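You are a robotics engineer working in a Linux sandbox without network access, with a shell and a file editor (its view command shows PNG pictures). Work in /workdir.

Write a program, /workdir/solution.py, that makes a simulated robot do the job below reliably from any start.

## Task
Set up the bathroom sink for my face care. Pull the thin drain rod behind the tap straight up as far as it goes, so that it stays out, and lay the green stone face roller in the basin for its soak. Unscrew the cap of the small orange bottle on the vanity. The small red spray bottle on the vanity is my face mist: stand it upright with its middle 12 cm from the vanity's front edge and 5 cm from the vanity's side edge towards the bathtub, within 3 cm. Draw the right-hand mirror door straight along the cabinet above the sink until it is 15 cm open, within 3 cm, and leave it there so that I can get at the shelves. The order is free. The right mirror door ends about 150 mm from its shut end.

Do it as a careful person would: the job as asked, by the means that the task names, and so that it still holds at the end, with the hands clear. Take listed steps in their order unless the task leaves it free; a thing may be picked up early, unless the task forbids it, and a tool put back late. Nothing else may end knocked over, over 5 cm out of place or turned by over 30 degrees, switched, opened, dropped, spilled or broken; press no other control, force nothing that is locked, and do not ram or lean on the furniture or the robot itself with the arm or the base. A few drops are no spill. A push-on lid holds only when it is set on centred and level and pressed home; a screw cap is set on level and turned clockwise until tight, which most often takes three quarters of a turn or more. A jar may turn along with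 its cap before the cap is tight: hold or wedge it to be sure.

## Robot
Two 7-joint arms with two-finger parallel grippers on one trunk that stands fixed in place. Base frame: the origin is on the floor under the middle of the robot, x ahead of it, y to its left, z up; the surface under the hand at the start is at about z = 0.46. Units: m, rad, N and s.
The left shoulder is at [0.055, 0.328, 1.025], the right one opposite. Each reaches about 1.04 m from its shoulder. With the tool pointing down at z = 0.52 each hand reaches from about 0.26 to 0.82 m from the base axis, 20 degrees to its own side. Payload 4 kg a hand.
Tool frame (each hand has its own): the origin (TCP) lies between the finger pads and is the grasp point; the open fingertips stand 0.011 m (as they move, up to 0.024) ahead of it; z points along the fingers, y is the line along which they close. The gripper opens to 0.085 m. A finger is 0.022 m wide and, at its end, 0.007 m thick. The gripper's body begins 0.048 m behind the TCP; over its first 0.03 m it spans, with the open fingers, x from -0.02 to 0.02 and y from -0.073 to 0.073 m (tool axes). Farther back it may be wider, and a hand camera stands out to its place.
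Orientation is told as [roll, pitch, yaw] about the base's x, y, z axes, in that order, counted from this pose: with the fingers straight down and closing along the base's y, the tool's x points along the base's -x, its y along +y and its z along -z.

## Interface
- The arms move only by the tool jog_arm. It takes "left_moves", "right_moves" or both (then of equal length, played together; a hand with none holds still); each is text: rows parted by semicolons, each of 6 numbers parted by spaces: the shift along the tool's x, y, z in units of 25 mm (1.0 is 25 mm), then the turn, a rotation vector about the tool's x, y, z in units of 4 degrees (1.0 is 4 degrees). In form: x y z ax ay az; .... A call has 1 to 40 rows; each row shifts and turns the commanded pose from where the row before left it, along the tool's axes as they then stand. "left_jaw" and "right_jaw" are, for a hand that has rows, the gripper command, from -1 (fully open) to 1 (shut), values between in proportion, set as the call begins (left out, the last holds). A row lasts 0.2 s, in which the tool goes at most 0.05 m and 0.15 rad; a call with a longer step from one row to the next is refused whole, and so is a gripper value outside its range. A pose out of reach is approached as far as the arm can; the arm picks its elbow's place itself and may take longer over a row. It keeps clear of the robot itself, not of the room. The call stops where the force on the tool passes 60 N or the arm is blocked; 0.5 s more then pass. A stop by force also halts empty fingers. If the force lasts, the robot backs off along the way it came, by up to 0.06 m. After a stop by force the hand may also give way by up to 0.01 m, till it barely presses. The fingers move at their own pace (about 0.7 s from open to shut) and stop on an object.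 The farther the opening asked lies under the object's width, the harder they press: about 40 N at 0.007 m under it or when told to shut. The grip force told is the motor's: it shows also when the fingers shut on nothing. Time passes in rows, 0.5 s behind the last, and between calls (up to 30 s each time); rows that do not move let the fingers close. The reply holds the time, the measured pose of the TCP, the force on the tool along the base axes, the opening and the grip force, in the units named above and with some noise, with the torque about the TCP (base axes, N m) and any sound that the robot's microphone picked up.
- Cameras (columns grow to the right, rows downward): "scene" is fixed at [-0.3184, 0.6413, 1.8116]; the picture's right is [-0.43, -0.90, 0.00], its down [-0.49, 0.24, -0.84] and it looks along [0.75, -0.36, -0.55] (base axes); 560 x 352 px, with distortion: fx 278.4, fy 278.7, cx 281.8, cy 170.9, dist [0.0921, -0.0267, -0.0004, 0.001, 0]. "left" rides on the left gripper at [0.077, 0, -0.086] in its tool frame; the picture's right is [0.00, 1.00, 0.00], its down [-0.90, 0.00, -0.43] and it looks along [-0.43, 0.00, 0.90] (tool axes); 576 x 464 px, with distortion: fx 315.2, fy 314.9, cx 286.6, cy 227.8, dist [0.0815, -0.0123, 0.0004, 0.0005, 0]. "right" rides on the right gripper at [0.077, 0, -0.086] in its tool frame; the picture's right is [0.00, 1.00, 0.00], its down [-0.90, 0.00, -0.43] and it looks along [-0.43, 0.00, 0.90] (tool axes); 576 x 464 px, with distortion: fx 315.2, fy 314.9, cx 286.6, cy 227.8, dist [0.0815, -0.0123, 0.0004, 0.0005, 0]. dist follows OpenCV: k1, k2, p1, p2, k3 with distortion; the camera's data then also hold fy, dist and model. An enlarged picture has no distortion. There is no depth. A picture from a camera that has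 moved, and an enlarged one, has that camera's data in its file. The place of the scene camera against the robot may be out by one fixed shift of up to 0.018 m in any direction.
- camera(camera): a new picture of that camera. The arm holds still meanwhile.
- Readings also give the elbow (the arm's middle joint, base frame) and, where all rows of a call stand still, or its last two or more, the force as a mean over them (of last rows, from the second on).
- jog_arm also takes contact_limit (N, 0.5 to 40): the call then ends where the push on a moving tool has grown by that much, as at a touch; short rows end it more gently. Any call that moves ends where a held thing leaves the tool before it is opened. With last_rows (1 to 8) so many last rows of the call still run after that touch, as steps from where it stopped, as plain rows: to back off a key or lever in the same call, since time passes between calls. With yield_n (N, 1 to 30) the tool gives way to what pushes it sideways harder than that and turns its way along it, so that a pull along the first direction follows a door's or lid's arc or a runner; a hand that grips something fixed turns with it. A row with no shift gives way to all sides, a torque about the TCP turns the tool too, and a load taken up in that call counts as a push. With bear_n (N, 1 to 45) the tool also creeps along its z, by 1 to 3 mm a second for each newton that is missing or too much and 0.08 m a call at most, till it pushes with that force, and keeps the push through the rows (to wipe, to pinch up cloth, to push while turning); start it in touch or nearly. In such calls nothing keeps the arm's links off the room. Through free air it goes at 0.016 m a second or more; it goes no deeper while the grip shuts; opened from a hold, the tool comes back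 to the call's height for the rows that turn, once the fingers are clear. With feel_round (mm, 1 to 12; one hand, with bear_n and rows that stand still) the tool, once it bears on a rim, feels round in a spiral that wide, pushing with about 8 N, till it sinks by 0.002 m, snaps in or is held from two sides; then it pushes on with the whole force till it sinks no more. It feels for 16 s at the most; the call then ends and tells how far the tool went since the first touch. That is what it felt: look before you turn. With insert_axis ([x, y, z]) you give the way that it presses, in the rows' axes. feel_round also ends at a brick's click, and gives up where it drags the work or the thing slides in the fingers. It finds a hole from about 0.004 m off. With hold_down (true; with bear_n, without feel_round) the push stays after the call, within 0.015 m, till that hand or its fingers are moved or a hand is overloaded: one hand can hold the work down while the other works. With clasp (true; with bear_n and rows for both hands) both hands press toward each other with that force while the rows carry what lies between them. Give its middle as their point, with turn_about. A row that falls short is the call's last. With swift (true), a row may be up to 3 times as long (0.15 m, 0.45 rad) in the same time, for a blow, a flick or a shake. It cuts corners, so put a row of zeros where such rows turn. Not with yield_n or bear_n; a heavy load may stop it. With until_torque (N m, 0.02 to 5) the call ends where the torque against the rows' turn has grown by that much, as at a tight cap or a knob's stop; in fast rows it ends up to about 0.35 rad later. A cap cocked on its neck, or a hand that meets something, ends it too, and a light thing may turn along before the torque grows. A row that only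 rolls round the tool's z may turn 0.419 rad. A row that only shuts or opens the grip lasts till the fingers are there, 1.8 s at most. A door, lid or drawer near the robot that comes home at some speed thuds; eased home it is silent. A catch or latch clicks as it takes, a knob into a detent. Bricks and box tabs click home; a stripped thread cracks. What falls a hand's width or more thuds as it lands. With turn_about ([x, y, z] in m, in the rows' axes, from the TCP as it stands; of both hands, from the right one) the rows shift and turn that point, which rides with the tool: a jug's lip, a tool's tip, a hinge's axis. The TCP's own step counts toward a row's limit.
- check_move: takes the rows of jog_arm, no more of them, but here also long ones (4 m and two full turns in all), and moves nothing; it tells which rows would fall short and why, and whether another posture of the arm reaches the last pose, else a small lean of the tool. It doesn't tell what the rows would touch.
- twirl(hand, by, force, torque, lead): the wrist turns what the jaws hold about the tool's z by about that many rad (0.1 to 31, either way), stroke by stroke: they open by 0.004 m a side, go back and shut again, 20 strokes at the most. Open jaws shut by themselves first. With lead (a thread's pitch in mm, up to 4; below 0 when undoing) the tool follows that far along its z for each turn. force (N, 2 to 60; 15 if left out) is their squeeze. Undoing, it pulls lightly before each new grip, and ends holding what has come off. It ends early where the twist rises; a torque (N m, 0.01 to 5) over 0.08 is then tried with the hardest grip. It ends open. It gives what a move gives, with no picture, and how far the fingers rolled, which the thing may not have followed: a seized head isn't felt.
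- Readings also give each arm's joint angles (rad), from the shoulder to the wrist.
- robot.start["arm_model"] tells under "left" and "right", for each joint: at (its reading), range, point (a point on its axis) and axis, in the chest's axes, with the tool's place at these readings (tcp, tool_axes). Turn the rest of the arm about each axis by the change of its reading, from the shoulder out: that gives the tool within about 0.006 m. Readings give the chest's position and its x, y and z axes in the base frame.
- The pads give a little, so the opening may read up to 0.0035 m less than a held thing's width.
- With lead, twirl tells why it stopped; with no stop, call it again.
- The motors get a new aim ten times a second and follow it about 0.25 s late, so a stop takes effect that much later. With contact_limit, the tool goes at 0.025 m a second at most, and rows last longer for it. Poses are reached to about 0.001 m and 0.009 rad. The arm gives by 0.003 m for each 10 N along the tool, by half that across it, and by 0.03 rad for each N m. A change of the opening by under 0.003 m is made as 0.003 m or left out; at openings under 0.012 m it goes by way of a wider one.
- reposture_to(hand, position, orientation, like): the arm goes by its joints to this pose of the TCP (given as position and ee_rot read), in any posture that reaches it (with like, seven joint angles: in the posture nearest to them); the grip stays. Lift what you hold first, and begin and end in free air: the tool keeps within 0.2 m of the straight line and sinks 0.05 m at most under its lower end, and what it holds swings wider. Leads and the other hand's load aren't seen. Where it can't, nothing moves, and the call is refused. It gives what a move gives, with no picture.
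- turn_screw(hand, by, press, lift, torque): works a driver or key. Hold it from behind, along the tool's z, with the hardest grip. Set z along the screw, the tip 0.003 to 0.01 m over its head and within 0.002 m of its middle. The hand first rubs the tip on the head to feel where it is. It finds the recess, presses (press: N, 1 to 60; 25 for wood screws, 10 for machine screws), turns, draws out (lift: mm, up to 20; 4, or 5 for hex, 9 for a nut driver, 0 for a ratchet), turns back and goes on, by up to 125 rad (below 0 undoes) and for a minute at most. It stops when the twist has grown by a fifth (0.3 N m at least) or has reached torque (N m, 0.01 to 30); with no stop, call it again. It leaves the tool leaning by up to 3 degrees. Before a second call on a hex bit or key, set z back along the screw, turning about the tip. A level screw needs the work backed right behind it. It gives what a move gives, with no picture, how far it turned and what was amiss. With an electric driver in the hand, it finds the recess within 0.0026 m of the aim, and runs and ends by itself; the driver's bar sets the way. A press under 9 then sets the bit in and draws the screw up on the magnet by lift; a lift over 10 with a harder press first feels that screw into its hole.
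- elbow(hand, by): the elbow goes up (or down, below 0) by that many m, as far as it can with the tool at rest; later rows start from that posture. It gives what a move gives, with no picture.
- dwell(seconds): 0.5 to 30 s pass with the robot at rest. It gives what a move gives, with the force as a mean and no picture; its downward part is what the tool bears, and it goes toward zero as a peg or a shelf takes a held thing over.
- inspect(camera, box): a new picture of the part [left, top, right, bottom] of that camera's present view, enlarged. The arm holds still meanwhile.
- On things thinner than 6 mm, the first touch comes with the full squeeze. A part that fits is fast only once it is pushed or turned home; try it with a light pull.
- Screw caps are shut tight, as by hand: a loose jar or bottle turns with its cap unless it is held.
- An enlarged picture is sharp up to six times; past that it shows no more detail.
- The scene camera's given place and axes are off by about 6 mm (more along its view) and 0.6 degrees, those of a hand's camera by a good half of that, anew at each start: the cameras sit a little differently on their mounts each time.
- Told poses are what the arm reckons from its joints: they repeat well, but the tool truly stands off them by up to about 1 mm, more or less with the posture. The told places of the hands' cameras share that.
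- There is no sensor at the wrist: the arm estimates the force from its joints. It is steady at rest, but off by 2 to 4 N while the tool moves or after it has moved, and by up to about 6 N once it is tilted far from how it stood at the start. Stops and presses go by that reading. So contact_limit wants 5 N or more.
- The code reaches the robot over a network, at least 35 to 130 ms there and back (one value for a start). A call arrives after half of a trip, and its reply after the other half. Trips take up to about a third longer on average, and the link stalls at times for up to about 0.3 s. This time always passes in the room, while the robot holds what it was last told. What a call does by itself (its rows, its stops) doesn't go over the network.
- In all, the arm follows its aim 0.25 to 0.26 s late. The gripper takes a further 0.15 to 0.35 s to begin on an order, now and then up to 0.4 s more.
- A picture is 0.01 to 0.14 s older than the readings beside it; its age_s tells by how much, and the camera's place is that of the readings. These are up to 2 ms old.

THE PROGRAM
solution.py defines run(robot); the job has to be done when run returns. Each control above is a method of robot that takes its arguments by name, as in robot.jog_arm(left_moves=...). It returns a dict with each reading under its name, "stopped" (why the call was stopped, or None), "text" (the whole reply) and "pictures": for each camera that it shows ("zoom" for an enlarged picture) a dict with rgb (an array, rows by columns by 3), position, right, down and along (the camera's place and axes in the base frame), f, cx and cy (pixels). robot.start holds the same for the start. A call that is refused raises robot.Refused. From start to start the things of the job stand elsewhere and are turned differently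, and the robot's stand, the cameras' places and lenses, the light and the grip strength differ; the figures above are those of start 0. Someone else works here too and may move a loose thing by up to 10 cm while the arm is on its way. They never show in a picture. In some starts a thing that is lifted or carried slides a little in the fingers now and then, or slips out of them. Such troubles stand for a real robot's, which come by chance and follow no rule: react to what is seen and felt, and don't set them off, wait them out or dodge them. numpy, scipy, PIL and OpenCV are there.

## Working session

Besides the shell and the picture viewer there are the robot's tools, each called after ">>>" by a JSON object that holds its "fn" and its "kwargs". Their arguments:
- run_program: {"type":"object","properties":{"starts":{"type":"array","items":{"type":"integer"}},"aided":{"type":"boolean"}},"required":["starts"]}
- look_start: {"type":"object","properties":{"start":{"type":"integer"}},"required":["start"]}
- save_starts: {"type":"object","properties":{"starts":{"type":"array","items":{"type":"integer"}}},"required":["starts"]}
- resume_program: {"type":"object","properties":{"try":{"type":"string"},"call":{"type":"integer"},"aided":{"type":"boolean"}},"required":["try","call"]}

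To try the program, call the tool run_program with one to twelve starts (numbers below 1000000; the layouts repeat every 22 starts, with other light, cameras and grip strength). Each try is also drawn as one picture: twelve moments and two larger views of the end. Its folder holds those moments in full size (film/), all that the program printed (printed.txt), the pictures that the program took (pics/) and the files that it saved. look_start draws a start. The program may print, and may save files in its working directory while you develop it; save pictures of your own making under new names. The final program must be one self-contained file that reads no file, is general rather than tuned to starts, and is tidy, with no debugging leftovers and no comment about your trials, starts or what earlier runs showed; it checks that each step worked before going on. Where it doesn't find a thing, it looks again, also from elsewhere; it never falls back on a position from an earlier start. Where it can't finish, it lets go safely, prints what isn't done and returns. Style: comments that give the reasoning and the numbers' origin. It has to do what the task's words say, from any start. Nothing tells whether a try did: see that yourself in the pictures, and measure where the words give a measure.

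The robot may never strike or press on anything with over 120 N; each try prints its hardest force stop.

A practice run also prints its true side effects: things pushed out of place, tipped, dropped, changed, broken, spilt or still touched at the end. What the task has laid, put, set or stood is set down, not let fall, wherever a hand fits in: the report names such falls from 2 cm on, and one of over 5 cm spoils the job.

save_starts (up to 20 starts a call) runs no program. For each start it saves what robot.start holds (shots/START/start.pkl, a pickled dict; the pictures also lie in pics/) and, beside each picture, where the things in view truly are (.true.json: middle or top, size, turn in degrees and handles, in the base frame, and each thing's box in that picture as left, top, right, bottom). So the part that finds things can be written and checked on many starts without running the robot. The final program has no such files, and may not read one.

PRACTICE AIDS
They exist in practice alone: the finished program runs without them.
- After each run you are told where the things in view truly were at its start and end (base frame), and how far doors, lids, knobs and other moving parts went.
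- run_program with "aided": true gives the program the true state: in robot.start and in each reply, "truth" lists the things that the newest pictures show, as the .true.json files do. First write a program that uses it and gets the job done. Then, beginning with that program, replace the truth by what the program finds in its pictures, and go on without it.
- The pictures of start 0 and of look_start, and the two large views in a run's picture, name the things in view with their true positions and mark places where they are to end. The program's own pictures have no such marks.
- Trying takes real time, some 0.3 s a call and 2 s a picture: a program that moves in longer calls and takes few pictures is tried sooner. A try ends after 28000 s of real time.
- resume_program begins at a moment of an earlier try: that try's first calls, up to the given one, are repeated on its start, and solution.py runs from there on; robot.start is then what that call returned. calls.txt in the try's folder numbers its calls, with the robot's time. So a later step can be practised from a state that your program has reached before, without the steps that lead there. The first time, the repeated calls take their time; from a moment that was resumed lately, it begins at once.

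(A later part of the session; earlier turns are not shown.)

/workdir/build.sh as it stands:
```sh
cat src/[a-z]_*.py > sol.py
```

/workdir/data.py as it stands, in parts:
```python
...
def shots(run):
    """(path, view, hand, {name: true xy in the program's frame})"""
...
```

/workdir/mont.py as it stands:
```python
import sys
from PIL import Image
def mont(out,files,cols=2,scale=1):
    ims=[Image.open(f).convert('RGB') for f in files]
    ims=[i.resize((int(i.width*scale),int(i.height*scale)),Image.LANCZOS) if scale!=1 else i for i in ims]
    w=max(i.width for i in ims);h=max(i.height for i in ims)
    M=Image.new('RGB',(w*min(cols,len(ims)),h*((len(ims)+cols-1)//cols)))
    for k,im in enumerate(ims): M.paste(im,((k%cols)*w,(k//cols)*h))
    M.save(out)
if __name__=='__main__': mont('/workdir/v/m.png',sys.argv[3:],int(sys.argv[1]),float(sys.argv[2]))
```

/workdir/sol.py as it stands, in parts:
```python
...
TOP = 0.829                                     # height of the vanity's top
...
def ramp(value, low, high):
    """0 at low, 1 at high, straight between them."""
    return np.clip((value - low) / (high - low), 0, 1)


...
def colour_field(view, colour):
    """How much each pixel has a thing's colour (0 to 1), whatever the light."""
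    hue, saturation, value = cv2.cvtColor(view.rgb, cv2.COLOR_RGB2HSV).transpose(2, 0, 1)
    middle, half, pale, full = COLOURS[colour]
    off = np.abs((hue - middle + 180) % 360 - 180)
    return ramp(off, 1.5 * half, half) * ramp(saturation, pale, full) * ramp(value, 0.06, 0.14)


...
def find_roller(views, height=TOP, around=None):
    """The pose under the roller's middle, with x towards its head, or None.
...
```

```bash
cd /workdir && sed -n 330,640p src/f_job.py; cat src/g_run.py src/y_debug.py dev_run.py
```

```text
        hands.grip(hand, HANDLE_OPENING)
        hands.line(hand, shifted(before, (self.door - expected) * SIDEWAYS))
        self.see_door(hand)
        if abs(DOOR_GOAL - self.door) > GOAL_SLACK:
            raise Trouble(f"the door stands {self.door * 1000:.0f} mm open")

    # --- the roller ---

    def roller_ways(self, place):
        """Ways for the roller from its place to its bed, as poses under its middle, with costs.

        It crosses the rim side-on and follows the wall down, so that it can't fall far
        if it slips out of the fingers.
        """
        middle, heading = spot_of(place), heading_of(place[:3, 0])
        outline = np.array(list(product(np.linspace(-0.5, 0.5, 5) * ROLLER_LENGTH, (-0.012, 0.012), (0.0,))))
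        nearest, ways = heading_of((middle[:2] - BASIN_MIDDLE) / BASIN_HALF), []
        for offset, flip in product((0, -30, 30), (0, 180)):
            outward, along = (BASIN_HALF * aimed(nearest + offset + turn, 0)[:2, 2] for turn in (0, 90))
            rim = BASIN_MIDDLE + outward
            side_on = heading + degrees_between(heading, heading_of(along) + flip)
            lengthwise = side_on + (degrees_between(2 * side_on, 180)) / 2
            stops = np.vstack([np.linspace([*middle[:2], heading], [*rim, side_on], 3, endpoint=False),
                               np.linspace([*rim, side_on], [*ROLLER_BED[:2], lengthwise], 5)])
            way = [level_pose(x, y, np.radians(turn)) for x, y, turn in stops]
            way = [shifted(stop, (surface_height(moved(stop, outline)).max() + 0.012) * UP) for stop in way]
            room = self.planner.room_distance([moved(stop, outline) for stop in way], ("vanity", "roller"))
            ways.append((way, abs(offset) / 100 + abs(side_on - heading) / 120
                         + 5 * ramp(room.min(), 0.015, 0.0)))
        return ways

    def roller_choices(self, place):
        middle, along = spot_of(place), place[:3, 0]
        balance = middle + 0.008 * along        # the stone head is the heavier end
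        options, ways = [], self.roller_ways(place)
        for flip, dip, camera_up in product((0, 180), (90, 75, 60, 45), (True, False)):
            if dip == 90 and not camera_up:
                continue
            axes = aimed(heading_of(along) + flip, dip, camera_up)
            # The pads' lowest corner stays 0.0015 above the top.
            lead = tip_lead(ROLLER_THICKNESS) * axes[:, 2] - 0.011 * abs(axes[2, 0]) * UP
            grasp = pose(balance + 0.0015 * UP - lead + 0.004 * axes[:, 2] * [1, 1, 0], axes)
            for way, cost in ways:
                carried = np.array(way) @ np.linalg.inv(place) @ grasp
                options.append(([*way_to(grasp, 0.07), *carried, shifted(carried[-1], -0.018 * UP)],
                                cost + (90 - dip) / 40))
        legs = 2 * [(ROLLER_OPENING, ("roller", "vanity"))] + 9 * [(0.03, ("vanity",), ("roller",))]
        return [choice for hand in HANDS for choice in self.planner.rank(hand, options, legs)]

    def roller_in_basin(self):
        """Look whether the roller lies at the bottom of the basin."""
        self.stow(other_hand(self.near))
        headings = ALL_HEADINGS
        for distance in (0.3, 0.24):
            place = find_roller([self.view_from_above(ROLLER_BED, distance, headings)],
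                                BASIN_FLOOR, ROLLER_BED)
            if DEBUG: print('in basin', None if place is None else spot_of(place))
            if place is not None and basin_radius(spot_of(place)) < 0.5:
                return True
            headings = self.other_headings()
        return False

    def lay_roller(self):
        if "roller" not in self.places and self.roller_in_basin():
            return
        hand, script = self.reach_for("roller", self.roller_choices, ROLLER_OPENING)
        *way, laid = script[3:]
        self.hands.take(hand, ROLLER_THICKNESS, "roller")
        del self.places["roller"], self.planner.things["roller"]
        self.carry(hand, way, shifted(laid, -0.02 * UP), 0.03)
        self.hands.line(hand, shifted(way[-1], 0.01 * UP), *way[-2:2:-1], shifted(way[3], 0.1 * UP))
        if not self.roller_in_basin():
            raise Trouble("the roller doesn't show at the bottom of the basin")

    # --- the bottles ---

    def bend_between(self, name, foot, goal):
        """A corner for a bottle's way that keeps it over the flat and off other things."""
        bends = top_grid(0.02)[2].reshape(-1, 3)
        ways = np.concatenate([np.linspace(foot, bends, 16), np.linspace(bends, goal, 16)])
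        gaps = self.planner.room_distance(ways + 0.02 * UP, ("vanity", name)) - BOTTLE_RADIUS
        costs = (np.linalg.norm(bends - foot, axis=1) + np.linalg.norm(bends - goal, axis=1)
                 + 0.05 * np.linalg.norm(bends - (foot + goal) / 2, axis=1)
                 + 0.5 * off_the_flat(ways).mean(axis=0) + 2 * ramp(gaps, 0.025, 0.005).mean(axis=0)
                 + 10 * (gaps.min(axis=0) < 0.004))
        return bends[costs.argmin()]

    def carry_choices(self, name, foot, goal, swings):
        """Ways for either hand to take a bottle at foot and stand it at goal."""
        bend, options = self.bend_between(name, foot, goal), []
        for heading, dip, camera_up, swing in product(
                range(-120, 121, 15), (20, 35, 50, 65, 80), (True, False), swings):
            grasp = bottle_grasp(foot, heading, dip, camera_up)
            over_bend, stood = (
                shifted(swung(grasp, foot, np.radians(swing) * share), place - foot)
                for share, place in ((0.5, bend), (1.0, goal)))
            lifted = [shifted(tool, CARRY_HEIGHT * UP) for tool in (grasp, over_bend, stood)]
            options.append(([*way_to(grasp), *lifted, *way_to(stood)[::-1]],
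                            abs(dip - 45) / 100 + abs(swing) / 60))
        legs = (2 * [(BOTTLE_OPENING,)] + 4 * [(2 * BOTTLE_RADIUS, (), (name,))]
                + 2 * [(BOTTLE_OPENING, (), (name,))])
        return [choice for hand in HANDS for choice in self.planner.rank(hand, options, legs)]

    def stands_at(self, name, goal):
        return np.linalg.norm(spot_of(self.places[name]) - goal) < GOAL_SLACK

    def carry_bottle(self, name, goal, swings):
        """Stand a bottle at a goal, turned by one of the swings (degrees)."""
        hands = self.hands
        hand, script = self.reach_for(
            name, lambda place: self.carry_choices(name, spot_of(place), goal, swings), BOTTLE_OPENING)
        *way, stood, before, above = script[3:]
        hands.take(hand, 2 * BOTTLE_RADIUS, f"{name} bottle")
        if name == "gel" and self.gel_home is None:
            self.gel_home = spot_of(self.places[name])
        foot = np.linalg.solve(script[2], self.places[name][:, 3])
        try:
            self.carry(hand, way, shifted(stood, -0.006 * UP), BOTTLE_OPENING)
        finally:    # wherever the hand has got to, the bottle is near it
            self.put(name, pose(np.r_[(hands.tool(hand) @ foot)[:2], TOP], np.eye(3)))
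        hands.line(hand, before, above)
        if self.find(name, [self.close_look(hand)]) is None:
            self.search(name)
        if not self.stands_at(name, goal):
            raise Trouble(f"the {name} bottle doesn't stand where it was to be set down")

    def place_mist(self):
        if "mist" not in self.places or not self.stands_at("mist", MIST_GOAL):
            self.carry_bottle("mist", MIST_GOAL, (0, -30, 30, -60, 60))
        self.stow(other_hand(self.near))

    # --- the cap ---

    def turn_choices(self, hand, foot, heading):
        """Ways for a hand to come down on the cap and roll 75 degrees either way.

        twirl's strokes go 60 degrees either way.
        """
        options = []
        # The fingertips end 0.002 over the cap's rim.
        tcp = foot + (CAP_FOOT + 0.002 + tip_lead(2 * CAP_RADIUS)) * UP
        for turn in range(-180, 180, 30):
            grasp = pose(tcp, aimed(heading + turn, 90))
            rolled = [swung(grasp, foot, np.radians(roll)) for roll in (-75, 75)]
            # Best with the camera facing the holding hand, whose fingers then hide least.
            options.append(([backed(grasp, 0.07), grasp, *rolled], abs(turn) / 200))
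        return self.planner.rank(hand, options, 3 * [(CAP_OPENING, ("gel",))], least=0.004)

    def hold_choices(self, place):
        """Ways to hold the bottle from the side that leave the other hand room on the cap.

        At a dip of 14 degrees the hand just clears both the top and the turning hand.
        """
        planner, foot, choices = self.planner, spot_of(place), []
        options = [(way_to(bottle_grasp(foot, heading, 14)), 0.0) for heading in ALL_HEADINGS]
        for holder in HANDS:
            turner, stand, headings = other_hand(holder), planner.stands[holder], []
            if not self.turn_choices(turner, foot, 0.0):
                continue
            for hold in planner.rank(holder, options, 2 * [(BOTTLE_OPENING,)]):
                heading = round(heading_of(hold.script[0][:3, 2]))
                if heading not in headings and len(headings) < 4:
                    headings.append(heading)
                    planner.stands[holder] = (hold.last, 2 * BOTTLE_RADIUS)
                    choices += [hold._replace(cost=hold.cost + turn.cost)
                                for turn in self.turn_choices(turner, foot, heading)[:1]]
            planner.stands[holder] = stand
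        return choices

    def work_spot(self):
        """The nearest place on the top where both hands can work on the bottle."""
        place = self.places["gel"]
        spots = [np.array([x, y, TOP]) for x, y in (
            (-0.14, -0.25), (-0.19, -0.25), (-0.2, -0.19), (-0.2, -0.13), (-0.205, -0.06), (-0.2, 0.13))]
        spots.sort(key=lambda spot: np.linalg.norm(spot - spot_of(place)))
        try:
            for spot in [spot_of(place)] + spots:
                self.put("gel", pose(spot, np.eye(3)))
                if (self.planner.room_distance(spot + 0.01 * UP, ("vanity", "gel")) > 0.03
                        and self.hold_choices(self.places["gel"])):
                    return spot
        finally:
            self.put("gel", place)
        raise Trouble("there is no place where both hands reach the bottle")

    def lay_cap(self, hand, foot):
        """Set the cap that a hand holds over the bottle down beside it, off the bottle's way home."""
        hands, tool = self.hands, self.hands.aim(hand)
        home = foot if self.gel_home is None else self.gel_home
        bend = self.bend_between("gel", foot, home)
        way_home = np.vstack([np.linspace(foot, bend, 20), np.linspace(bend, home, 20)])
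        options = []
        for heading, distance, roll in product(
                ALL_HEADINGS, (0.055, 0.07, 0.09, 0.12, 0.16), range(-150, 61, 30)):
            spot = foot + distance * aimed(heading, 0)[:, 2]
            if off_the_flat(spot) < 0.5 and np.linalg.norm(way_home - spot, axis=1).min() > 0.05:
                over = pose(np.r_[spot[:2], tool[2, 3]], about_z(np.radians(roll)) @ tool[:3, :3])
                # There the fingertips are 0.01 above the top.
                low = shifted(over, (TOP + 0.01 + tip_lead(2 * CAP_RADIUS) - tool[2, 3]) * UP)
                options.append(([over, low, shifted(low, -0.008 * UP), shifted(over, 0.04 * UP)],
                                10 * distance + 2 * off_the_flat(spot) + abs(roll) / 200))
        legs = [(2 * CAP_RADIUS,)] + 3 * [(CAP_OPENING, ("vanity",))]
        choices = self.planner.rank_from_here(hand, options, legs, least=0.004)
        if not choices:
            raise Trouble("there is no room to set the cap down")
        _, over, low, laid, clear = choices[0].script
        self.carry(hand, [over, low], shifted(laid, -0.005 * UP), CAP_OPENING)
        self.put("cap", pose(np.r_[laid[:2, 3], TOP], np.eye(3)))
        hands.line(hand, clear)

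    def loosen_cap(self, hand, grasp, foot):
        """Break the cap's seal; grasp is the pose for a full grip on it.

        The seal takes some 0.45 N m, and a weak grip slips at half of that.  So the
        fingertips are shut on the rim of the cap's top, where they wedge, and press
        down while they turn, as one does with a tight cap.
        """
        hands, start = self.hands, swung(grasp, foot, np.radians(-30))
        # The rim catches the tips within 0.003 of height; above that they shut on nothing.
        for rise in np.arange(0.0095, -0.004, -0.0015):
            hands.settle(hand, shifted(start, rise * UP))
            if hands.grip(hand, 0.0) > 1.5 * CAP_RADIUS:
                break
            hands.grip(hand, CAP_OPENING)
        else:
            raise Trouble("the fingers don't meet the cap")
        hands.ease(hand)
        if DEBUG: print('rim', round(rise, 4), hands.width(hand), hands.tool(hand)[:3, 3], hands.force(hand))
        pressed = shifted(hands.aim(hand), -0.016 * UP)     # the arm's give makes that some 45 N
        if not hands.jog(hand, [pressed], speed=0.02):
            if DEBUG: print('  pressed', hands.width(hand), hands.tool(hand)[:3, 3], hands.force(hand))
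            hands.jog(hand, [swung(pressed, spot_of(pressed), np.radians(60))])     # the seal holds for 30
        if DEBUG: print('  turned', hands.width(hand), hands.tool(hand)[:3, 3], hands.force(hand), [hands.reading[h + '_torque'] for h in HANDS], [(x['yaw'], x['tilt']) for x in self.robot.camera(camera=other_hand(hand)).get('truth') or [] if 'gel' in x['name']])
        hands.ease(hand)
        hands.grip(hand, CAP_OPENING)

    def turn_cap_off(self, hand, grasp, foot):
        """Turn the cap until it is free and lift it clear of the neck."""
        hands = self.hands
        for _ in range(3):
            self.loosen_cap(hand, grasp, foot)
            hands.settle(hand, grasp)
            hands.take(hand, 2 * CAP_RADIUS, "cap")
            hands.ease(hand)
            # The thread is some 1.3 turns long; the torque lets the hardest grip be tried.
            reply = self.robot.twirl(hand=hand, by=-4 * np.pi, force=40, torque=1.0)
            hands.note(reply)
            hands.resync(hand)
            if DEBUG: print(reply["text"][reply["text"].index("fingers rolled"):], gap_between(grasp, hands.tool(hand)), hands.width(hand), hands.force(hand), hands.force(other_hand(hand)))
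            if hands.width(hand) < 2 * CAP_RADIUS + 0.004:    # twirl ends shut only on a free cap
                break
            hands.grip(hand, CAP_OPENING)
        else:
            raise Trouble("the cap doesn't come off")
        self.loaded.add(hand)
        if (hands.jog(hand, [shifted(hands.aim(hand), 0.02 * UP)], contact_limit=8)
                or abs(hands.width(hand) - 2 * CAP_RADIUS) > 0.004):
            raise Trouble("the cap doesn't come up with the fingers")
        self.heads["gel"] = BOTTLE_NECK

    def unscrew(self):
        """Hold the bottle with one hand while the other turns the cap off and sets it down."""
        hands = self.hands
        holder, hold = self.reach_for("gel", self.hold_choices, BOTTLE_OPENING)
        hands.take(holder, 2 * BOTTLE_RADIUS, "gel bottle")
        self.loaded.add(holder)
        turner, planned = other_hand(holder), spot_of(self.places["gel"])
        turn = hands.travel(self.turn_choices(turner, planned, heading_of(hold[2][:3, 2])), CAP_OPENING)
        # The holding fingers have centred the bottle between them; how deep it stands in
        # them shows better from above.
        self.find("gel", [self.close_look(turner)])
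        deeper = np.cross(hold[2][:3, 1], UP)
        foot = planned + deeper * np.clip((spot_of(self.places["gel"]) - planned) @ deeper / 2, -0.003, 0.003)
        self.turn_cap_off(turner, shifted(turn.script[1], foot - planned), foot)
        self.lay_cap(turner, foot)
        self.stow(turner)
        # The pull on the cap may have raised the bottle by a millimetre or two.
        hands.lower(holder, shifted(hold[2], -0.002 * UP))
        hands.grip(holder, BOTTLE_OPENING)
        self.loaded.discard(holder)
        hands.line(holder, hold[1], hold[0])

    def open_gel(self):
        """Unscrew the cap; if both hands can't reach the bottle, fetch it and take it back."""
        if self.heads["gel"] is CAP:
            if "gel" not in self.places:
                self.search("gel")
            for hand in HANDS:
                self.stow(hand)
            spot = self.work_spot()
            if DEBUG: print('work spot', spot)
            if not self.stands_at("gel", spot):
                self.carry_bottle("gel", spot, (0,))
                for hand in HANDS:
                    self.stow(hand)
            self.unscrew()
        if self.gel_home is not None and not self.stands_at("gel", self.gel_home):
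            for hand in HANDS:
                self.stow(hand)
            self.carry_bottle("gel", self.gel_home, (0,))
        self.stow(other_hand(self.near))

    # --- the end ---

    def review(self):
        """Look at the mist once more, since someone else works here, and leave the hands clear."""
        self.search("mist")
        self.place_mist()
        self.stow(self.near)


def attempt(job, what, step):
    """Try a step up to three times; returns whether it worked."""
    for _ in range(3):
        try:
            step()
            return True
        except (Trouble, job.robot.Refused) as trouble:
            print(f"Trouble with {what}: {trouble}.")
        job.let_go()
    return False


def run(robot):
    job = Job(robot)
    if DEBUG: job.TF = true_frame(robot)
    if not attempt(job, "finding the vanity", job.locate_vanity):
        print("Nothing is done: the vanity wasn't found.")
        return
    if DEBUG and job.TF is not None: D=np.linalg.inv(job.TF)@job.planner.frame;print('FRAME ERR',D[:3,3],D[1,0])
    # The open bottle comes last, when the least is left to do around it.
    steps = {"the drain rod": job.pull_rod, "the mirror door": job.open_door,
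             "the face roller": job.lay_roller, "the face mist": job.place_mist,
             "the orange bottle": job.open_gel, "the last look": job.review}
    undone = [what for what, step in steps.items() if not attempt(job, what, step)]
    print(f"Not done: {', '.join(undone)}." if undone else "All is done.")
DEBUG=False
def true_frame(robot):
    t={x['name']:x for x in robot.start.get('truth',[])}
    if t: return level_pose(*t['bathroom sink']['top'][:2],np.radians(t['bathroom sink']['yaw']))
def report(J,name,place):
    if place is None: return
    if getattr(J,'TF',None) is None: return print('   seen',name,place[:3,3])
    k={'mist':'face mist bottle','gel':'travel shower gel','roller':'jade face roller'}[name]
    tr=[x for x in J.hands.last_truth if x['name']==k]
    e=None if not tr else (moved(J.planner.frame,place[:3,3])-tr[0]['centre'])@J.TF[:3,:3]
    print('   seen',name,place[:3,3],'err mm',None if e is None else (e[:2]*1000).round(1),'t',J.hands.reading['clock'])
DEBUG=True
np.set_printoptions(precision=4,suppress=True,linewidth=200)
```

```bash
cd /workdir && for s in 6 2 14; do echo == $s; grep -n -E "rim|pressed|turned|take (cap|gel)|Trouble|work spot" runs/029_start$s/printed.txt | cut -c1-260; done
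```

```text
== 6
28:work spot [-0.092  -0.2325  0.829 ]
32:take gel bottle right 0.0308 [-2.0506  0.7778  3.2   ] [ 0.8386  0.4873 -0.2433] [0.2111 0.121  0.9699]
34:rim 0.0095 0.0224 [-0.0918 -0.2333  0.9362] [ 1.0606  0.6364 -0.4   ]
35:  pressed 0.0224 [-0.092  -0.2335  0.9361] [-2.7578  5.3032 20.9   ]
36:  turned 0.0216 [-0.0904 -0.2317  0.9339] [-0.8486  5.374  15.7   ] [[0.22, 0.39, -0.14], [0.23, 0.62, 0.08]] [(-78.0, 0), (-55.0, 1)]
37:take cap left 0.0228 [ 0.7071 -0.4242 -0.8   ] [-0.0002 -0.0036 -1.    ] [ 0.8667  0.4988 -0.002 ]
40:rim 0.0095 0.0224 [-0.0918 -0.2339  0.9362] [ 0.9192  0.6364 -1.9   ]
41:  pressed 0.0224 [-0.0916 -0.2339  0.9362] [-2.475   5.5861 18.9   ]
42:  turned 0.0224 [-0.0912 -0.2339  0.9362] [-5.4448  5.1618 21.2   ] [[0.37, 0.24, 0.03], [-0.12, 0.61, -0.09]] [(-80.0, 0), (4.0, 0)]
43:take cap left 0.0228 [-0.8486  1.5556 -0.5   ] [-0.0052  0.0051 -1.    ] [ 0.8662  0.4997 -0.002 ]
46:rim 0.0095 0.0228 [-0.0916 -0.2335  0.9364] [-1.0606 -1.3435 -2.    ]
47:  pressed 0.0228 [-0.0916 -0.2337  0.9362] [-5.0205  3.4647 18.7   ]
48:  turned 0.0228 [-0.0914 -0.2337  0.9361] [-2.9699  3.394  18.3   ] [[0.05, 0.28, 0.05], [0.24, 0.74, -0.08]] [(-81.0, 0), (57.0, 0)]
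49:take cap left 0.0228 [ 0.495  -0.6364 -0.2   ] [ 0.0081  0.     -1.    ] [0.8677 0.4971 0.007 ]
52:Trouble with the orange bottle: the cap doesn't come off.
53:work spot [-0.091  -0.2335  0.829 ]
56:take gel bottle right 0.0304 [-0.4242 -1.9799  4.5   ] [ 0.8404  0.4858 -0.2404] [0.2078 0.121  0.9707]
58:rim 0.0095 0.0224 [-0.0909 -0.2346  0.9363] [0.9192 2.0506 1.    ]
59:  pressed 0.0224 [-0.0909 -0.2346  0.9362] [-2.6164  6.2932 22.2   ]
60:  turned 0.0224 [-0.0907 -0.2347  0.9362] [-2.5457  4.1012 18.7   ] [[0.21, 0.37, 0.04], [-0.07, 0.88, 0.25]] [(-82.0, 0), (119.0, 0)]
61:take cap left 0.0228 [ 0.1414 -0.4243 -0.3   ] [-0.0035 -0.002  -1.    ] [ 0.8662  0.4997 -0.004 ]
64:rim 0.0095 0.0224 [-0.0911 -0.2344  0.9356] [-0.3536  0.3535 -2.1   ]
65:  pressed 0.0224 [-0.0908 -0.2346  0.9355] [-4.667   5.3739 18.4   ]
66:  turned 0.0224 [-0.0909 -0.2345  0.9351] [-2.4043  4.8083 18.7   ] [[0.01, 0.16, -0.02], [-0.26, 0.93, -0.03]] [(-82.0, 0), (-177.0, 0)]
67:take cap left 0.0228 [-0.2829  0.5657 -0.6   ] [-0.0071 -0.0017 -1.    ] [ 0.8687  0.4953 -0.007 ]
70:rim 0.0095 0.0228 [-0.0911 -0.2344  0.9359] [-0.3535 -0.2121 -2.6   ]
71:  pressed 0.0228 [-0.0909 -0.2344  0.9358] [-4.1013  4.384  18.2   ]
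72:  turned 0.0228 [-0.0906 -0.2343  0.9347] [-1.1315  4.384  17.2   ] [[-0.02, 0.15, -0.03], [0.03, 0.7, -0.05]] [(-82.0, 0), (-122.0, 0)]
73:take cap left 0.0224 [-0.0707  0.2121 -2.3   ] [-0.0034  0.0038 -1.    ] [ 0.8662  0.4997 -0.001 ]
76:Trouble with the orange bottle: the cap doesn't come off.
77:work spot [-0.091  -0.2345  0.829 ]
80:take gel bottle right 0.03 [-0.8485 -0.1414  1.5   ] [ 0.8378  0.4878 -0.2453] [0.2122 0.123  0.9695]
81:Trouble with the orange bottle: the fingers shut to 30 mm, which isn't the gel bottle.
== 2
21:Trouble with the face roller: the roller isn't found twice in the same place.
33:work spot [-0.0825 -0.2715  0.829 ]
38:take gel bottle right 0.0323 [-1.9922 -2.606  -0.5   ] [ 0.9704 -0.0006 -0.2414] [0.2414 0.0016 0.9704]
40:rim 0.008 0.0228 [-0.0818 -0.2709  0.9348] [-0.1952 -1.6006  1.3   ]
41:  pressed 0.0228 [-0.0811 -0.2713  0.9335] [-8.2018  0.5755 29.5   ]
42:  turned 0.0217 [-0.08   -0.2691  0.9344] [-6.4101  3.3809 31.2   ] [[0.4, -0.03, -0.01], [0.35, -0.19, 0.27]] [(-39.0, 0), (5.0, 0)]
43:take cap left 0.0228 [ 1.3069 -2.2961  2.7   ] [ 0.     0.004 -1.   ] [ 1.     -0.0026 -0.    ]
46:rim 0.0095 0.0228 [-0.0822 -0.2706  0.9365] [-0.1928 -2.4006 -0.6   ]
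47:  pressed 0.0228 [-0.0818 -0.2709  0.9365] [-7.5047  1.5776 29.8   ]
48:  turned 0.0228 [-0.0817 -0.2709  0.9364] [-7.9089  2.9764 31.6   ] [[0.09, -0.26, 0.0], [0.45, -0.18, 0.21]] [(-38.0, 0), (66.0, 0)]
49:take cap left 0.0232 [-1.2006  0.1964  1.    ] [ 0.002 -0.003 -1.   ] [1.     0.0026 0.002 ]
52:rim 0.0095 0.0224 [-0.0819 -0.2709  0.9365] [1.3985 0.5042 0.7   ]
53:  pressed 0.0224 [-0.0814 -0.2713  0.9365] [-5.4122  4.0838 31.1   ]
54:  turned 0.0224 [-0.0814 -0.2711  0.9364] [-7.9098  3.2764 31.    ] [[0.22, -0.1, -0.05], [0.3, -0.16, 0.14]] [(-38.0, 0), (133.0, 0)]
55:take cap left 0.0228 [-0.2976 -0.8009  0.4   ] [-0.     0.004 -1.   ] [1.     0.0024 0.    ]
58:Trouble with the orange bottle: the cap doesn't come off.
59:work spot [-0.082  -0.2705  0.829 ]
64:take gel bottle right 0.0323 [-2.6913 -2.9081  0.6   ] [ 0.9699  0.0014 -0.2433] [0.2433 0.0016 0.9699]
66:rim 0.0095 0.022 [-0.0823 -0.2714  0.9367] [-0.5988 -0.4018 -1.4   ]
67:  pressed 0.022 [-0.0822 -0.2722  0.9369] [-7.1107  3.5788 29.9   ]
68:  turned 0.022 [-0.0817 -0.2724  0.9368] [-7.1003  0.0788 30.    ] [[0.48, 0.15, 0.04], [0.35, -0.08, 0.37]] [(-37.0, 0), (-165.0, 0)]
69:take cap left 0.0228 [-0.5024  0.7985  0.3   ] [-0.     0.001 -1.   ] [ 1.      0.0014 -0.    ]
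72:rim 0.0095 0.0228 [-0.0819 -0.2717  0.9367] [1.3    0.0039 2.3   ]
73:  pressed 0.0228 [-0.0815 -0.2725  0.9364] [-6.6128  4.2803 31.9   ]
74:  turned 0.0228 [-0.0814 -0.2722  0.9359] [-8.5101  3.3746 29.2   ] [[0.25, -0.11, 0.02], [0.41, -0.15, 0.02]] [(-37.0, 0), (-105.0, 0)]
75:take cap left 0.0224 [ 0.9015 -0.4973  1.4   ] [ 0.002 -0.002 -1.   ] [1.     0.0034 0.002 ]
78:rim 0.0095 0.0217 [-0.0819 -0.2714  0.9369] [-0.1937 -2.1006  4.1   ]
79:  pressed 0.0217 [-0.0816 -0.2718  0.9369] [-6.3027  0.8812 32.4   ]
80:  turned 0.0217 [-0.0815 -0.2716  0.9368] [-7.8018  0.5767 31.2   ] [[0.22, 0.29, -0.03], [0.59, -0.13, 0.44]] [(-36.0, 0), (-40.0, 0)]
81:take cap left 0.0224 [ 0.4045 -1.4988  2.3   ] [ 0.002 -0.002 -1.   ] [1.     0.0014 0.002 ]
84:Trouble with the orange bottle: the cap doesn't come off.
85:work spot [-0.083  -0.2725  0.829 ]
90:take gel bottle right 0.0323 [-1.6877 -4.1051  0.9   ] [ 0.9369  0.251  -0.2433] [0.2355 0.0613 0.9699]
92:rim 0.0095 0.0217 [-0.082  -0.2704  0.9371] [1.6985 0.5051 0.4   ]
93:  pressed 0.0217 [-0.0818 -0.2707  0.937 ] [-5.3092  3.0841 30.3   ]
94:  turned 0.0217 [-0.0812 -0.271   0.937 ] [-6.0051  1.6821 32.3   ] [[0.23, 0.27, 0.09], [0.41, -0.1, 0.3]] [(-36.0, 0), (20.0, 0)]
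95:take cap left 0.0224 [-0.0985 -0.5003 -1.2   ] [-0.0014 -0.0024 -1.    ] [ 0.9665  0.2567 -0.002 ]
98:rim 0.0095 0.0228 [-0.0817 -0.2701  0.9357] [ 0.7036 -1.1979  0.5   ]
99:  pressed 0.0228 [-0.0815 -0.2708  0.9357] [-6.5077  2.5806 30.6   ]
100:  turned 0.0228 [-0.0811 -0.2712  0.9356] [-7.6033  1.0773 29.2   ] [[0.18, 0.02, -0.02], [0.45, -0.52, 0.45]] [(-36.0, 0), (84.0, 0)]
101:take cap left 0.0228 [-1.8973 -0.9057  1.3   ] [-0.0008  0.0029 -1.    ] [0.966  0.2586 0.    ]
104:rim 0.0095 0.0217 [-0.0819 -0.2705  0.937 ] [-1.4009  0.2958  2.3   ]
105:  pressed 0.0217 [-0.0818 -0.2709  0.937 ] [-7.0119  3.9791 31.4   ]
106:  turned 0.0217 [-0.0812 -0.2713  0.9368] [-5.1128  4.2847 30.8   ] [[-0.12, 0.19, 0.06], [0.55, -0.35, 0.2]] [(-37.0, 0), (155.0, 0)]
107:take cap left 0.0224 [-2.0033  1.094   2.1   ] [ 0.  0. -1.] [0.9662 0.2576 0.    ]
110:Trouble with the orange bottle: the cap doesn't come off.
== 14
27:work spot [-0.2   -0.19   0.829]
30:take gel bottle right 0.0331 [-1.5566 -0.8468  0.8   ] [ 0.321   0.5568 -0.7661] [0.3806 0.6649 0.6427]
36:take gel bottle left 0.0315 [-0.1421 -0.5655  1.    ] [ 0.4834 -0.8417 -0.2404] [ 0.1206 -0.208   0.9707]
38:rim 0.0095 0.0224 [-0.1987 -0.1912  0.9364] [-0.0711 -0.3535 -0.8   ]
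39:  pressed 0.0224 [-0.1985 -0.1914  0.9339] [-6.1481  3.3304 29.9   ]
40:  turned 0.0228 [-0.1966 -0.1912  0.9244] [0.6382 1.6256 7.5   ] [[-0.13, 0.17, 0.01], [0.03, -0.23, -0.2]] [(-31.0, 0), (-16.0, 0)]
41:take cap right 0.0228 [ 1.8382 -0.2849  1.6   ] [-0.001   0.0017 -1.    ] [ 0.5016 -0.8651 -0.002 ]
44:rim 0.0095 0.0224 [-0.1991 -0.1895  0.9363] [-0.287  -3.6766  2.6   ]
45:  pressed 0.0224 [-0.1991 -0.1897  0.9359] [-6.507  -1.4069 38.9   ]
46:  turned 0.0228 [-0.1989 -0.1894  0.9355] [-3.9635 -3.2482 39.8   ] [[-0.17, 0.03, 0.09], [0.08, -0.41, 0.08]] [(-33.0, 0), (-23.0, 0)]
47:take cap right 0.0228 [ 2.8249 -3.1145  0.9   ] [ 0.0056 -0.0157 -0.9999] [-0.6111 -0.7915  0.009 ]
50:rim 0.0095 0.0232 [-0.199  -0.1891  0.9356] [-2.4769 -1.765   7.6   ]
51:  pressed 0.0232 [-0.1989 -0.1894  0.9352] [-6.6514 -4.0937 45.2   ]
52:  turned 0.0232 [-0.1989 -0.1887  0.9355] [-3.4    -5.2288 44.1   ] [[-0.04, 0.06, 0.34], [0.11, -0.03, -0.04]] [(-36.0, 0), (-147.0, 1)]
53:Trouble with the orange bottle: the right hand ended 10 mm off its aim (None).
54:work spot [-0.1985 -0.19    0.829 ]
57:take gel bottle left 0.0304 [-1.3463 -2.4734 -1.1   ] [ 0.482  -0.8425 -0.2404] [ 0.1181 -0.2094  0.9707]
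59:rim 0.0095 0.0217 [-0.1986 -0.1949  0.9369] [-3.6058  0.3576  1.6   ]
60:  pressed 0.0217 [-0.1986 -0.1953  0.9367] [-10.6731   3.7597  38.4   ]
61:  turned 0.0217 [-0.1942 -0.1932  0.9367] [-1.5496  5.3758 36.6   ] [[-0.27, 0.19, 0.35], [0.57, -0.24, -0.02]] [(-37.0, 0), (-146.0, 0)]
62:take cap right 0.0228 [-1.0619 -1.0595 -0.1   ] [ 0.0017  0.001  -1.    ] [ 0.4973 -0.8676  0.    ]
65:rim 0.0095 0.0228 [-0.1991 -0.1904  0.9353] [-2.6889 -1.694   5.5   ]
66:  pressed 0.0228 [-0.1981 -0.1893  0.928 ] [-3.5355  0.004  17.1   ]
67:  turned 0.0228 [-0.1978 -0.1886  0.9254] [-0.2848 -1.6967 19.    ] [[-0.41, 0.08, 0.09], [0.34, -0.11, -0.06]] [(-37.0, 0), (-134.0, 0)]
68:Trouble with the orange bottle: the right hand ended 11 mm off its aim (None).
69:work spot [-0.1995 -0.1895  0.829 ]
72:take gel bottle left 0.0304 [-0.7795 -1.484  -1.8   ] [ 0.4866 -0.8394 -0.2424] [ 0.1224 -0.2092  0.9702]
74:rim 0.0095 0.0224 [-0.1994 -0.193   0.9365] [-2.7568  0.7809  0.6   ]
75:  pressed 0.0224 [-0.1995 -0.193   0.9363] [-9.3284  4.8189 35.4   ]
76:  turned 0.0224 [-0.1977 -0.1925  0.9355] [-7.3501  3.4024 35.1   ] [[-0.09, 0.18, 0.12], [0.28, -0.29, 0.01]] [(-37.0, 0), (-133.0, 0)]
77:take cap right 0.0232 [-0.8485  0.001   0.    ] [-0.0026 -0.0015 -1.    ] [ 0.4964 -0.8681  0.    ]
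80:rim 0.0095 0.0228 [-0.1993 -0.1911  0.9352] [-1.0636 -2.6151  7.5   ]
81:  pressed 0.0228 [-0.1982 -0.191   0.9263] [-0.9227 -3.0395 23.5   ]
82:  turned 0.0224 [-0.1986 -0.1904  0.9257] [-0.8501 -1.4133 20.4   ] [[-0.01, 0.28, 0.0], [-0.18, -0.33, 0.19]] [(-37.0, 0), (-135.0, 0)]
83:Trouble with the orange bottle: the right hand ended 9 mm off its aim (None).
```

```bash
cd /workdir && grep -n "" runs/029_start2/printed.txt | sed -n 1,70p | cut -c1-220; python3 mont.py 4 0.6 runs/029_start2/pics/{075,080,085,087,093,098,103,108}_left.png
```

```text
1:elbow right [-1.859 -0.148 -1.599  1.566 -0.148  1.569 -2.882] [0.2709]
2:vanity [ 0.5468  0.4303 -0.003 ] mount [-0.0012 -0.0053  0.0074 -0.0053 -0.0038  0.0015] share 0.6377269139700079 match 0.6729814
3:   seen mist [0.0495 0.2865 0.829 ] err mm [1.2 1.7] t 18.8
4:   seen gel [-0.0825 -0.2715  0.829 ] err mm [ 0.5 -0.9] t 18.8
5:   seen roller [-0.1644 -0.173   0.829 ] err mm [ 0.9 -3.2] t 18.8
6:FRAME ERR [ 0.0018 -0.0017  0.    ] -0.002988160406106062
7:   bar 0.372 at 2.5 rival -0.008
8:take knob left 0.0122 [-0.7871 -4.3024  1.6   ] [ 0.4706 -0.0025 -0.8823] [-0.8823  0.0009 -0.4706]
9:  (0.0023 1.8)  (0.0056 0.9)  (0.0088 1.2)  (0.0120 1.8)  (0.0150 2.6)  (0.0177 3.2)  (0.0199 3.6)  (0.0199 9.2)  (0.0200 15.1)take knob left 0.0122 [ 0.9057 -1.8973  0.3   ] [ 0.4653 -0.0015 -0.8851] [-0.8851 -0.0009 
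10:  (0.0000 5.1)  (0.0000 12.1)   bar 0.231 at 1.0 rival 0.041
11:take door's handle left 0.0122 [ 1.206  -1.9964  4.    ] [ 0.9977 -0.0001 -0.0677] [-0.0677 -0.0014 -0.9977]
12:  door 0.000759244626429123 [ 1.206  -1.9964  4.    ] 0.0122
13:  door 0.1480588858125943 [-3.783  -5.7113  4.1   ] 0.0122
14:   bar 0.265 at -1.0 rival 0.02
15:   seen roller [-0.1629 -0.1714  0.829 ] err mm [ 2.4 -1.6] t 100.5
16:   seen roller [-0.1665 -0.1701  0.829 ] err mm [-1.2 -0.3] t 107.9
17:   seen roller [-0.1622 -0.1717  0.829 ] err mm [ 3.1 -1.8] t 116.5
18:   seen roller [-0.1628 -0.1719  0.829 ] err mm [ 2.5 -2. ] t 129.9
19:   seen roller [-0.1666 -0.17    0.829 ] err mm [-1.3 -0.2] t 137.7
20:   seen roller [-0.1618 -0.1733  0.829 ] err mm [ 3.5 -3.5] t 146.6
21:Trouble with the face roller: the roller isn't found twice in the same place.
22:   seen roller [-0.1632 -0.172   0.829 ] err mm [ 2.1 -2.1] t 161.2
23:   seen roller [-0.1665 -0.17    0.829 ] err mm [-1.2 -0.1] t 168.8
24:   seen roller [-0.1665 -0.1695  0.829 ] err mm [-1.2  0.3] t 171.6
25:take roller left 0.0122 [ 0.2033 -1.0994 -0.5   ] [-0.0053  0.0011 -1.    ] [ 0.1713 -0.9852 -0.002 ]
26:set down True [-0.0004  0.0001  0.0206] [0.0997 0.1003 0.2   ] 0.0122
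27:in basin [-0.0188 -0.0023  0.706 ]
28:   seen mist [0.05   0.2845 0.829 ] err mm [ 1.6 -0.3] t 205.3
29:   seen mist [0.0505 0.2845 0.829 ] err mm [ 2.1 -0.3] t 206.8
30:take mist bottle left 0.0334 [-1.1973 -0.9036  2.5   ] [ 0.4214  0.0014 -0.9069] [0.9069 0.0031 0.4214]
31:set down True [ 0.0004 -0.0003  0.0063] [ 0.0009 -0.3     1.2   ] 0.0334
32:   seen mist [-0.12    0.2725  0.829 ] err mm [1.6 0.2] t 221.1
33:work spot [-0.0825 -0.2715  0.829 ]
34:mount right [ 0.0061 -0.0037 -0.0235  0.0007 -0.0015  0.0355] 0.8640776699029126
35:   seen gel [-0.0825 -0.2705  0.829 ] err mm [0.5 0.1] t 251.3
36:mount right [ 0.0001 -0.0015 -0.0008  0.001  -0.0008  0.0029] 0.7419354838709677
37:   seen gel [-0.0815 -0.2705  0.829 ] err mm [1.5 0.1] t 254.0
38:take gel bottle right 0.0323 [-1.9922 -2.606  -0.5   ] [ 0.9704 -0.0006 -0.2414] [0.2414 0.0016 0.9704]
39:   seen gel [-0.082  -0.2705  0.829 ] err mm [ 1.  -0.9] t 268.9
40:rim 0.008 0.0228 [-0.0818 -0.2709  0.9348] [-0.1952 -1.6006  1.3   ]
41:  pressed 0.0228 [-0.0811 -0.2713  0.9335] [-8.2018  0.5755 29.5   ]
42:  turned 0.0217 [-0.08   -0.2691  0.9344] [-6.4101  3.3809 31.2   ] [[0.4, -0.03, -0.01], [0.35, -0.19, 0.27]] [(-39.0, 0), (5.0, 0)]
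43:take cap left 0.0228 [ 1.3069 -2.2961  2.7   ] [ 0.     0.004 -1.   ] [ 1.     -0.0026 -0.    ]
44:fingers rolled: -12.566
45:strokes: 6 (array([-0.0006,  0.0002,  0.0037]), array([0.002 , 0.005 , 0.0046])) 0.0346 [ 1.7     0.0051 -0.9   ] [-0.1919 -2.7006 -0.3   ]
46:rim 0.0095 0.0228 [-0.0822 -0.2706  0.9365] [-0.1928 -2.4006 -0.6   ]
47:  pressed 0.0228 [-0.0818 -0.2709  0.9365] [-7.5047  1.5776 29.8   ]
48:  turned 0.0228 [-0.0817 -0.2709  0.9364] [-7.9089  2.9764 31.6   ] [[0.09, -0.26, 0.0], [0.45, -0.18, 0.21]] [(-38.0, 0), (66.0, 0)]
49:take cap left 0.0232 [-1.2006  0.1964  1.    ] [ 0.002 -0.003 -1.   ] [1.     0.0026 0.002 ]
50:fingers rolled: -12.566
51:strokes: 6 (array([-0.0007, -0.0007,  0.0017]), array([-0.004 ,  0.005 ,  0.0116])) 0.035 [0.3958 1.4012 1.    ] [-0.7916 -2.8024  0.2   ]
52:rim 0.0095 0.0224 [-0.0819 -0.2709  0.9365] [1.3985 0.5042 0.7   ]
53:  pressed 0.0224 [-0.0814 -0.2713  0.9365] [-5.4122  4.0838 31.1   ]
54:  turned 0.0224 [-0.0814 -0.2711  0.9364] [-7.9098  3.2764 31.    ] [[0.22, -0.1, -0.05], [0.3, -0.16, 0.14]] [(-38.0, 0), (133.0, 0)]
55:take cap left 0.0228 [-0.2976 -0.8009  0.4   ] [-0.     0.004 -1.   ] [1.     0.0024 0.    ]
56:fingers rolled: -12.566
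57:strokes: 6 (array([-0.0008, -0.0001,  0.0023]), array([0.007 , 0.0051, 0.0166])) 0.0346 [-0.0994 -0.2003  1.2   ] [-1.6901 -3.3051 -0.5   ]
58:Trouble with the orange bottle: the cap doesn't come off.
59:work spot [-0.082  -0.2705  0.829 ]
60:mount right [ 0.0053 -0.0036 -0.0206  0.0005 -0.0012  0.0297] 0.819047619047619
61:   seen gel [-0.079  -0.2705  0.829 ] err mm [4.  0.1] t 570.6
62:mount right [-0.     -0.0012 -0.001   0.0009 -0.0011  0.0015] 0.7419354838709677
63:   seen gel [-0.0805 -0.271   0.829 ] err mm [ 2.5 -0.4] t 573.3
64:take gel bottle right 0.0323 [-2.6913 -2.9081  0.6   ] [ 0.9699  0.0014 -0.2433] [0.2433 0.0016 0.9699]
65:   seen gel [-0.083  -0.2725  0.829 ] err mm [-0.  -0.9] t 583.4
66:rim 0.0095 0.022 [-0.0823 -0.2714  0.9367] [-0.5988 -0.4018 -1.4   ]
67:  pressed 0.022 [-0.0822 -0.2722  0.9369] [-7.1107  3.5788 29.9   ]
68:  turned 0.022 [-0.0817 -0.2724  0.9368] [-7.1003  0.0788 30.    ] [[0.48, 0.15, 0.04], [0.35, -0.08, 0.37]] [(-37.0, 0), (-165.0, 0)]
69:take cap left 0.0228 [-0.5024  0.7985  0.3   ] [-0.     0.001 -1.   ] [ 1.      0.0014 -0.    ]
70:fingers rolled: -12.566
```

View /workdir/v/m.png

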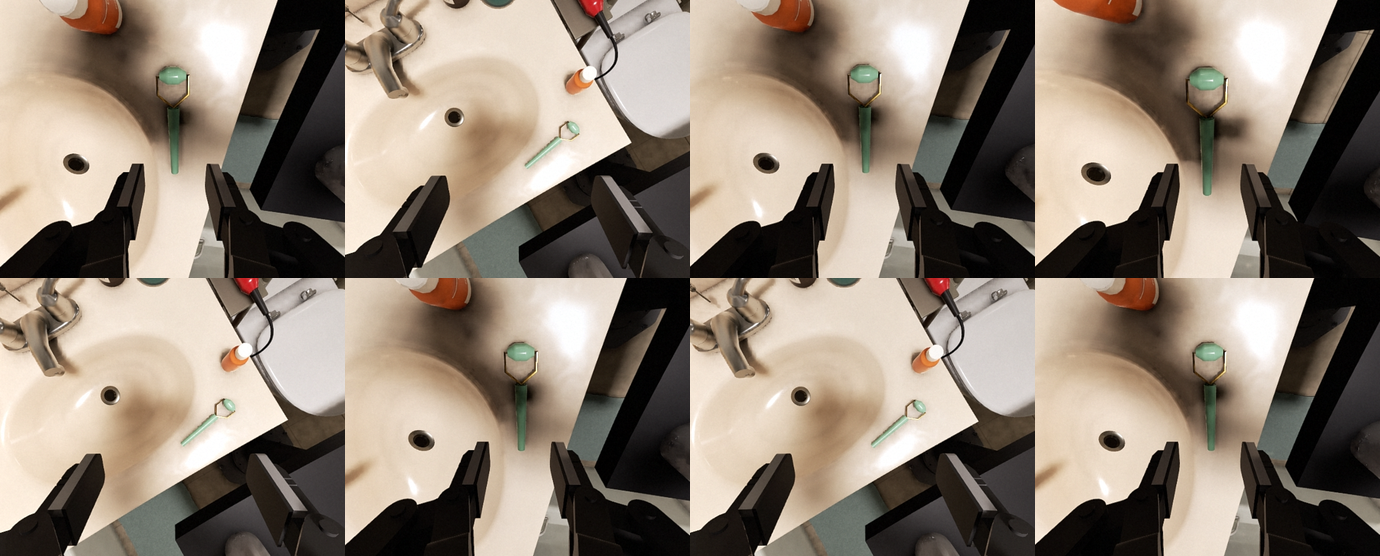

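```bash
cd /workdir && cat data.py | head -60; ls runs/029_start2/pics | head -8; cat runs/029_start2/pics/075_left.json | head -c 900
```

```text
"""labelled hand pictures from aided runs"""
import re,glob,json,numpy as np
from PIL import Image
import sol,truth
from sol import *
def nums(s): return np.array([float(x) for x in re.findall(r'-?\d+\.?\d*(?:e-?\d+)?',s)])
def view(path):
    d=json.load(open(path[:-4]+'.json'));d['rgb']=np.array(Image.open(path).convert('RGB'));return View(d)
def tframe(i):
    t,s=truth.load(i%22);o,R,a=truth.frame(t);return pose(o,R)
def shots(run):
    """(path, view, hand, {name: true xy in the program's frame})"""
    i=int(re.search(r'start(\d+)',run).group(1));TF=tframe(i)
    L=open(run+'/printed.txt').read().split('\n')
    v=[l for l in L if l.startswith('vanity')][0];n=nums(v);F=level_pose(*n[:3])
    times=[float(l.split()[1]) for l in open(run+'/calls.txt') if l.rstrip().endswith('camera')]
    pics=sorted(p for p in glob.glob(run+'/pics/*.png') if '/000_' not in p)
    near=re.search(r'_(left|right)\.',pics[0]).group(1);mounts={near:n[3:9],other_hand(near):np.zeros(6)};best=0.55
    for l in L:
        if l.startswith('mount '+other_hand(near)):
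            m=nums(l)
            if m[6]>best and (abs(m[:6])<3*MOUNT_SPREAD).all(): best=m[6];mounts[other_hand(near)]=m[:6]
    known={'mist':[],'gel':[]}
    for l in L:
        m=re.match(r'\s+seen (mist|gel) \[(.*?)\] err mm \[(.*?)\] t (.*)',l)
        if m: known[m.group(1)].append((float(m.group(4)),nums(m.group(2))[:2]-nums(m.group(3))/1000))
    out=[]
    for p,t in zip(pics,times):
        V=view(p);hand=re.search(r'_(left|right)\.',p).group(1);V.frame=F;V.mount=mounts[hand];lab={}
        for name,k in known.items():
            a=[x for tt,x in k if tt<=t+0.3] or [x for tt,x in k][:1];b=[x for tt,x in k if tt>=t-0.3] or a[-1:]
            if a and np.linalg.norm(a[-1]-b[0])<0.004: lab[name]=a[-1]
        if 'start14' in run and '015' in run and t>560: lab.pop('gel',None)
        out.append((p,V,hand,lab))
    return out
000_left.json
000_left.png
000_right.json
000_right.png
000_scene.json
000_scene.png
005_left.json
005_left.png
{"position": [0.3934, 0.1738, 1.0549], "right": [-0.9886, -0.1501, -0.0016], "down": [-0.1362, 0.8923, 0.4303], "along": [-0.0631, 0.4257, -0.9026], "f": 315.2, "cx": 286.6, "cy": 227.8, "fy": 314.9, "dist": [0.0815, -0.0123, 0.0004, 0.0005, 0], "model": "radial", "age_s": 0.102}
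```

```bash
cd /workdir && sh build.sh && cat > t_r2.py <<'E'
import data,sol,numpy as np,cv2
from sol import *
sol.DEBUG=2
S=data.shots('runs/029_start2')
for p,V,h,l in S:
    n=int(p.split('/')[-1][:3])
    if n in (75,85,87,98,108,114,116,118,120):
        r=find_roller([V],TOP,np.array([-.165,-.17,TOP]));print(p,None if r is None else r[:3,3])
        if n==75: print(V.rgb[230:240:3,284:298].round(2)[0]); 
E
python3 t_r2.py
```

```text
runs/029_start2/pics/075_left.png None
[[0.25 0.29 0.2 ]
 [0.23 0.29 0.2 ]
 [0.23 0.3  0.21]
 [0.23 0.31 0.22]
 [0.23 0.3  0.22]
 [0.23 0.3  0.22]
 [0.22 0.3  0.22]
 [0.21 0.3  0.22]
 [0.21 0.3  0.22]
 [0.22 0.3  0.22]
 [0.22 0.3  0.22]
 [0.21 0.29 0.21]
 [0.22 0.28 0.2 ]
 [0.23 0.28 0.21]]
   roller 0.135 0.028 0.00104
runs/029_start2/pics/085_left.png [-0.16647513 -0.17011185  0.829     ]
runs/029_start2/pics/087_left.png None
   roller 0.067 0.01 0.0006
runs/029_start2/pics/098_left.png None
   roller 0.136 0.028 0.00113
runs/029_start2/pics/108_left.png [-0.16663435 -0.1700077   0.829     ]
   roller 0.127 0.026 0.00071
runs/029_start2/pics/116_left.png [-0.16181265 -0.17334532  0.829     ]
```

```bash
cd /workdir && cat > t_r2.py <<'E'
import data,sol,numpy as np,cv2
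from sol import *
from PIL import Image
S=data.shots('runs/029_start2');out=[]
for p,V,h,l in S:
    n=int(p.split('/')[-1][:3])
    if n in (75,85,87,98):
        hsv=cv2.cvtColor(V.rgb,cv2.COLOR_RGB2HSV)
        f=colour_field(V,'green');g=ramp(V.rgb[...,1],.2,.3)
        c=(slice(90,340),slice(240,340))
        out.append(np.hstack([V.rgb[c],np.repeat(f[c][...,None],3,2),np.repeat(g[c][...,None],3,2)]))
        if n==75: print(hsv[190:280:10,290].round(2))
Image.fromarray((np.hstack(out)*255).astype('uint8')).save('v/m.png')
E
python3 t_r2.py; grep -n "find_roller" t_*.py | head
```

```text
[[110.01   0.33   0.16]
 [105.92   0.36   0.17]
 [109.54   0.33   0.17]
 [113.71   0.31   0.24]
 [117.93   0.27   0.3 ]
 [121.1    0.27   0.36]
 [123.68   0.25   0.44]
 [127.43   0.26   0.51]
 [127.55   0.25   0.56]]
```

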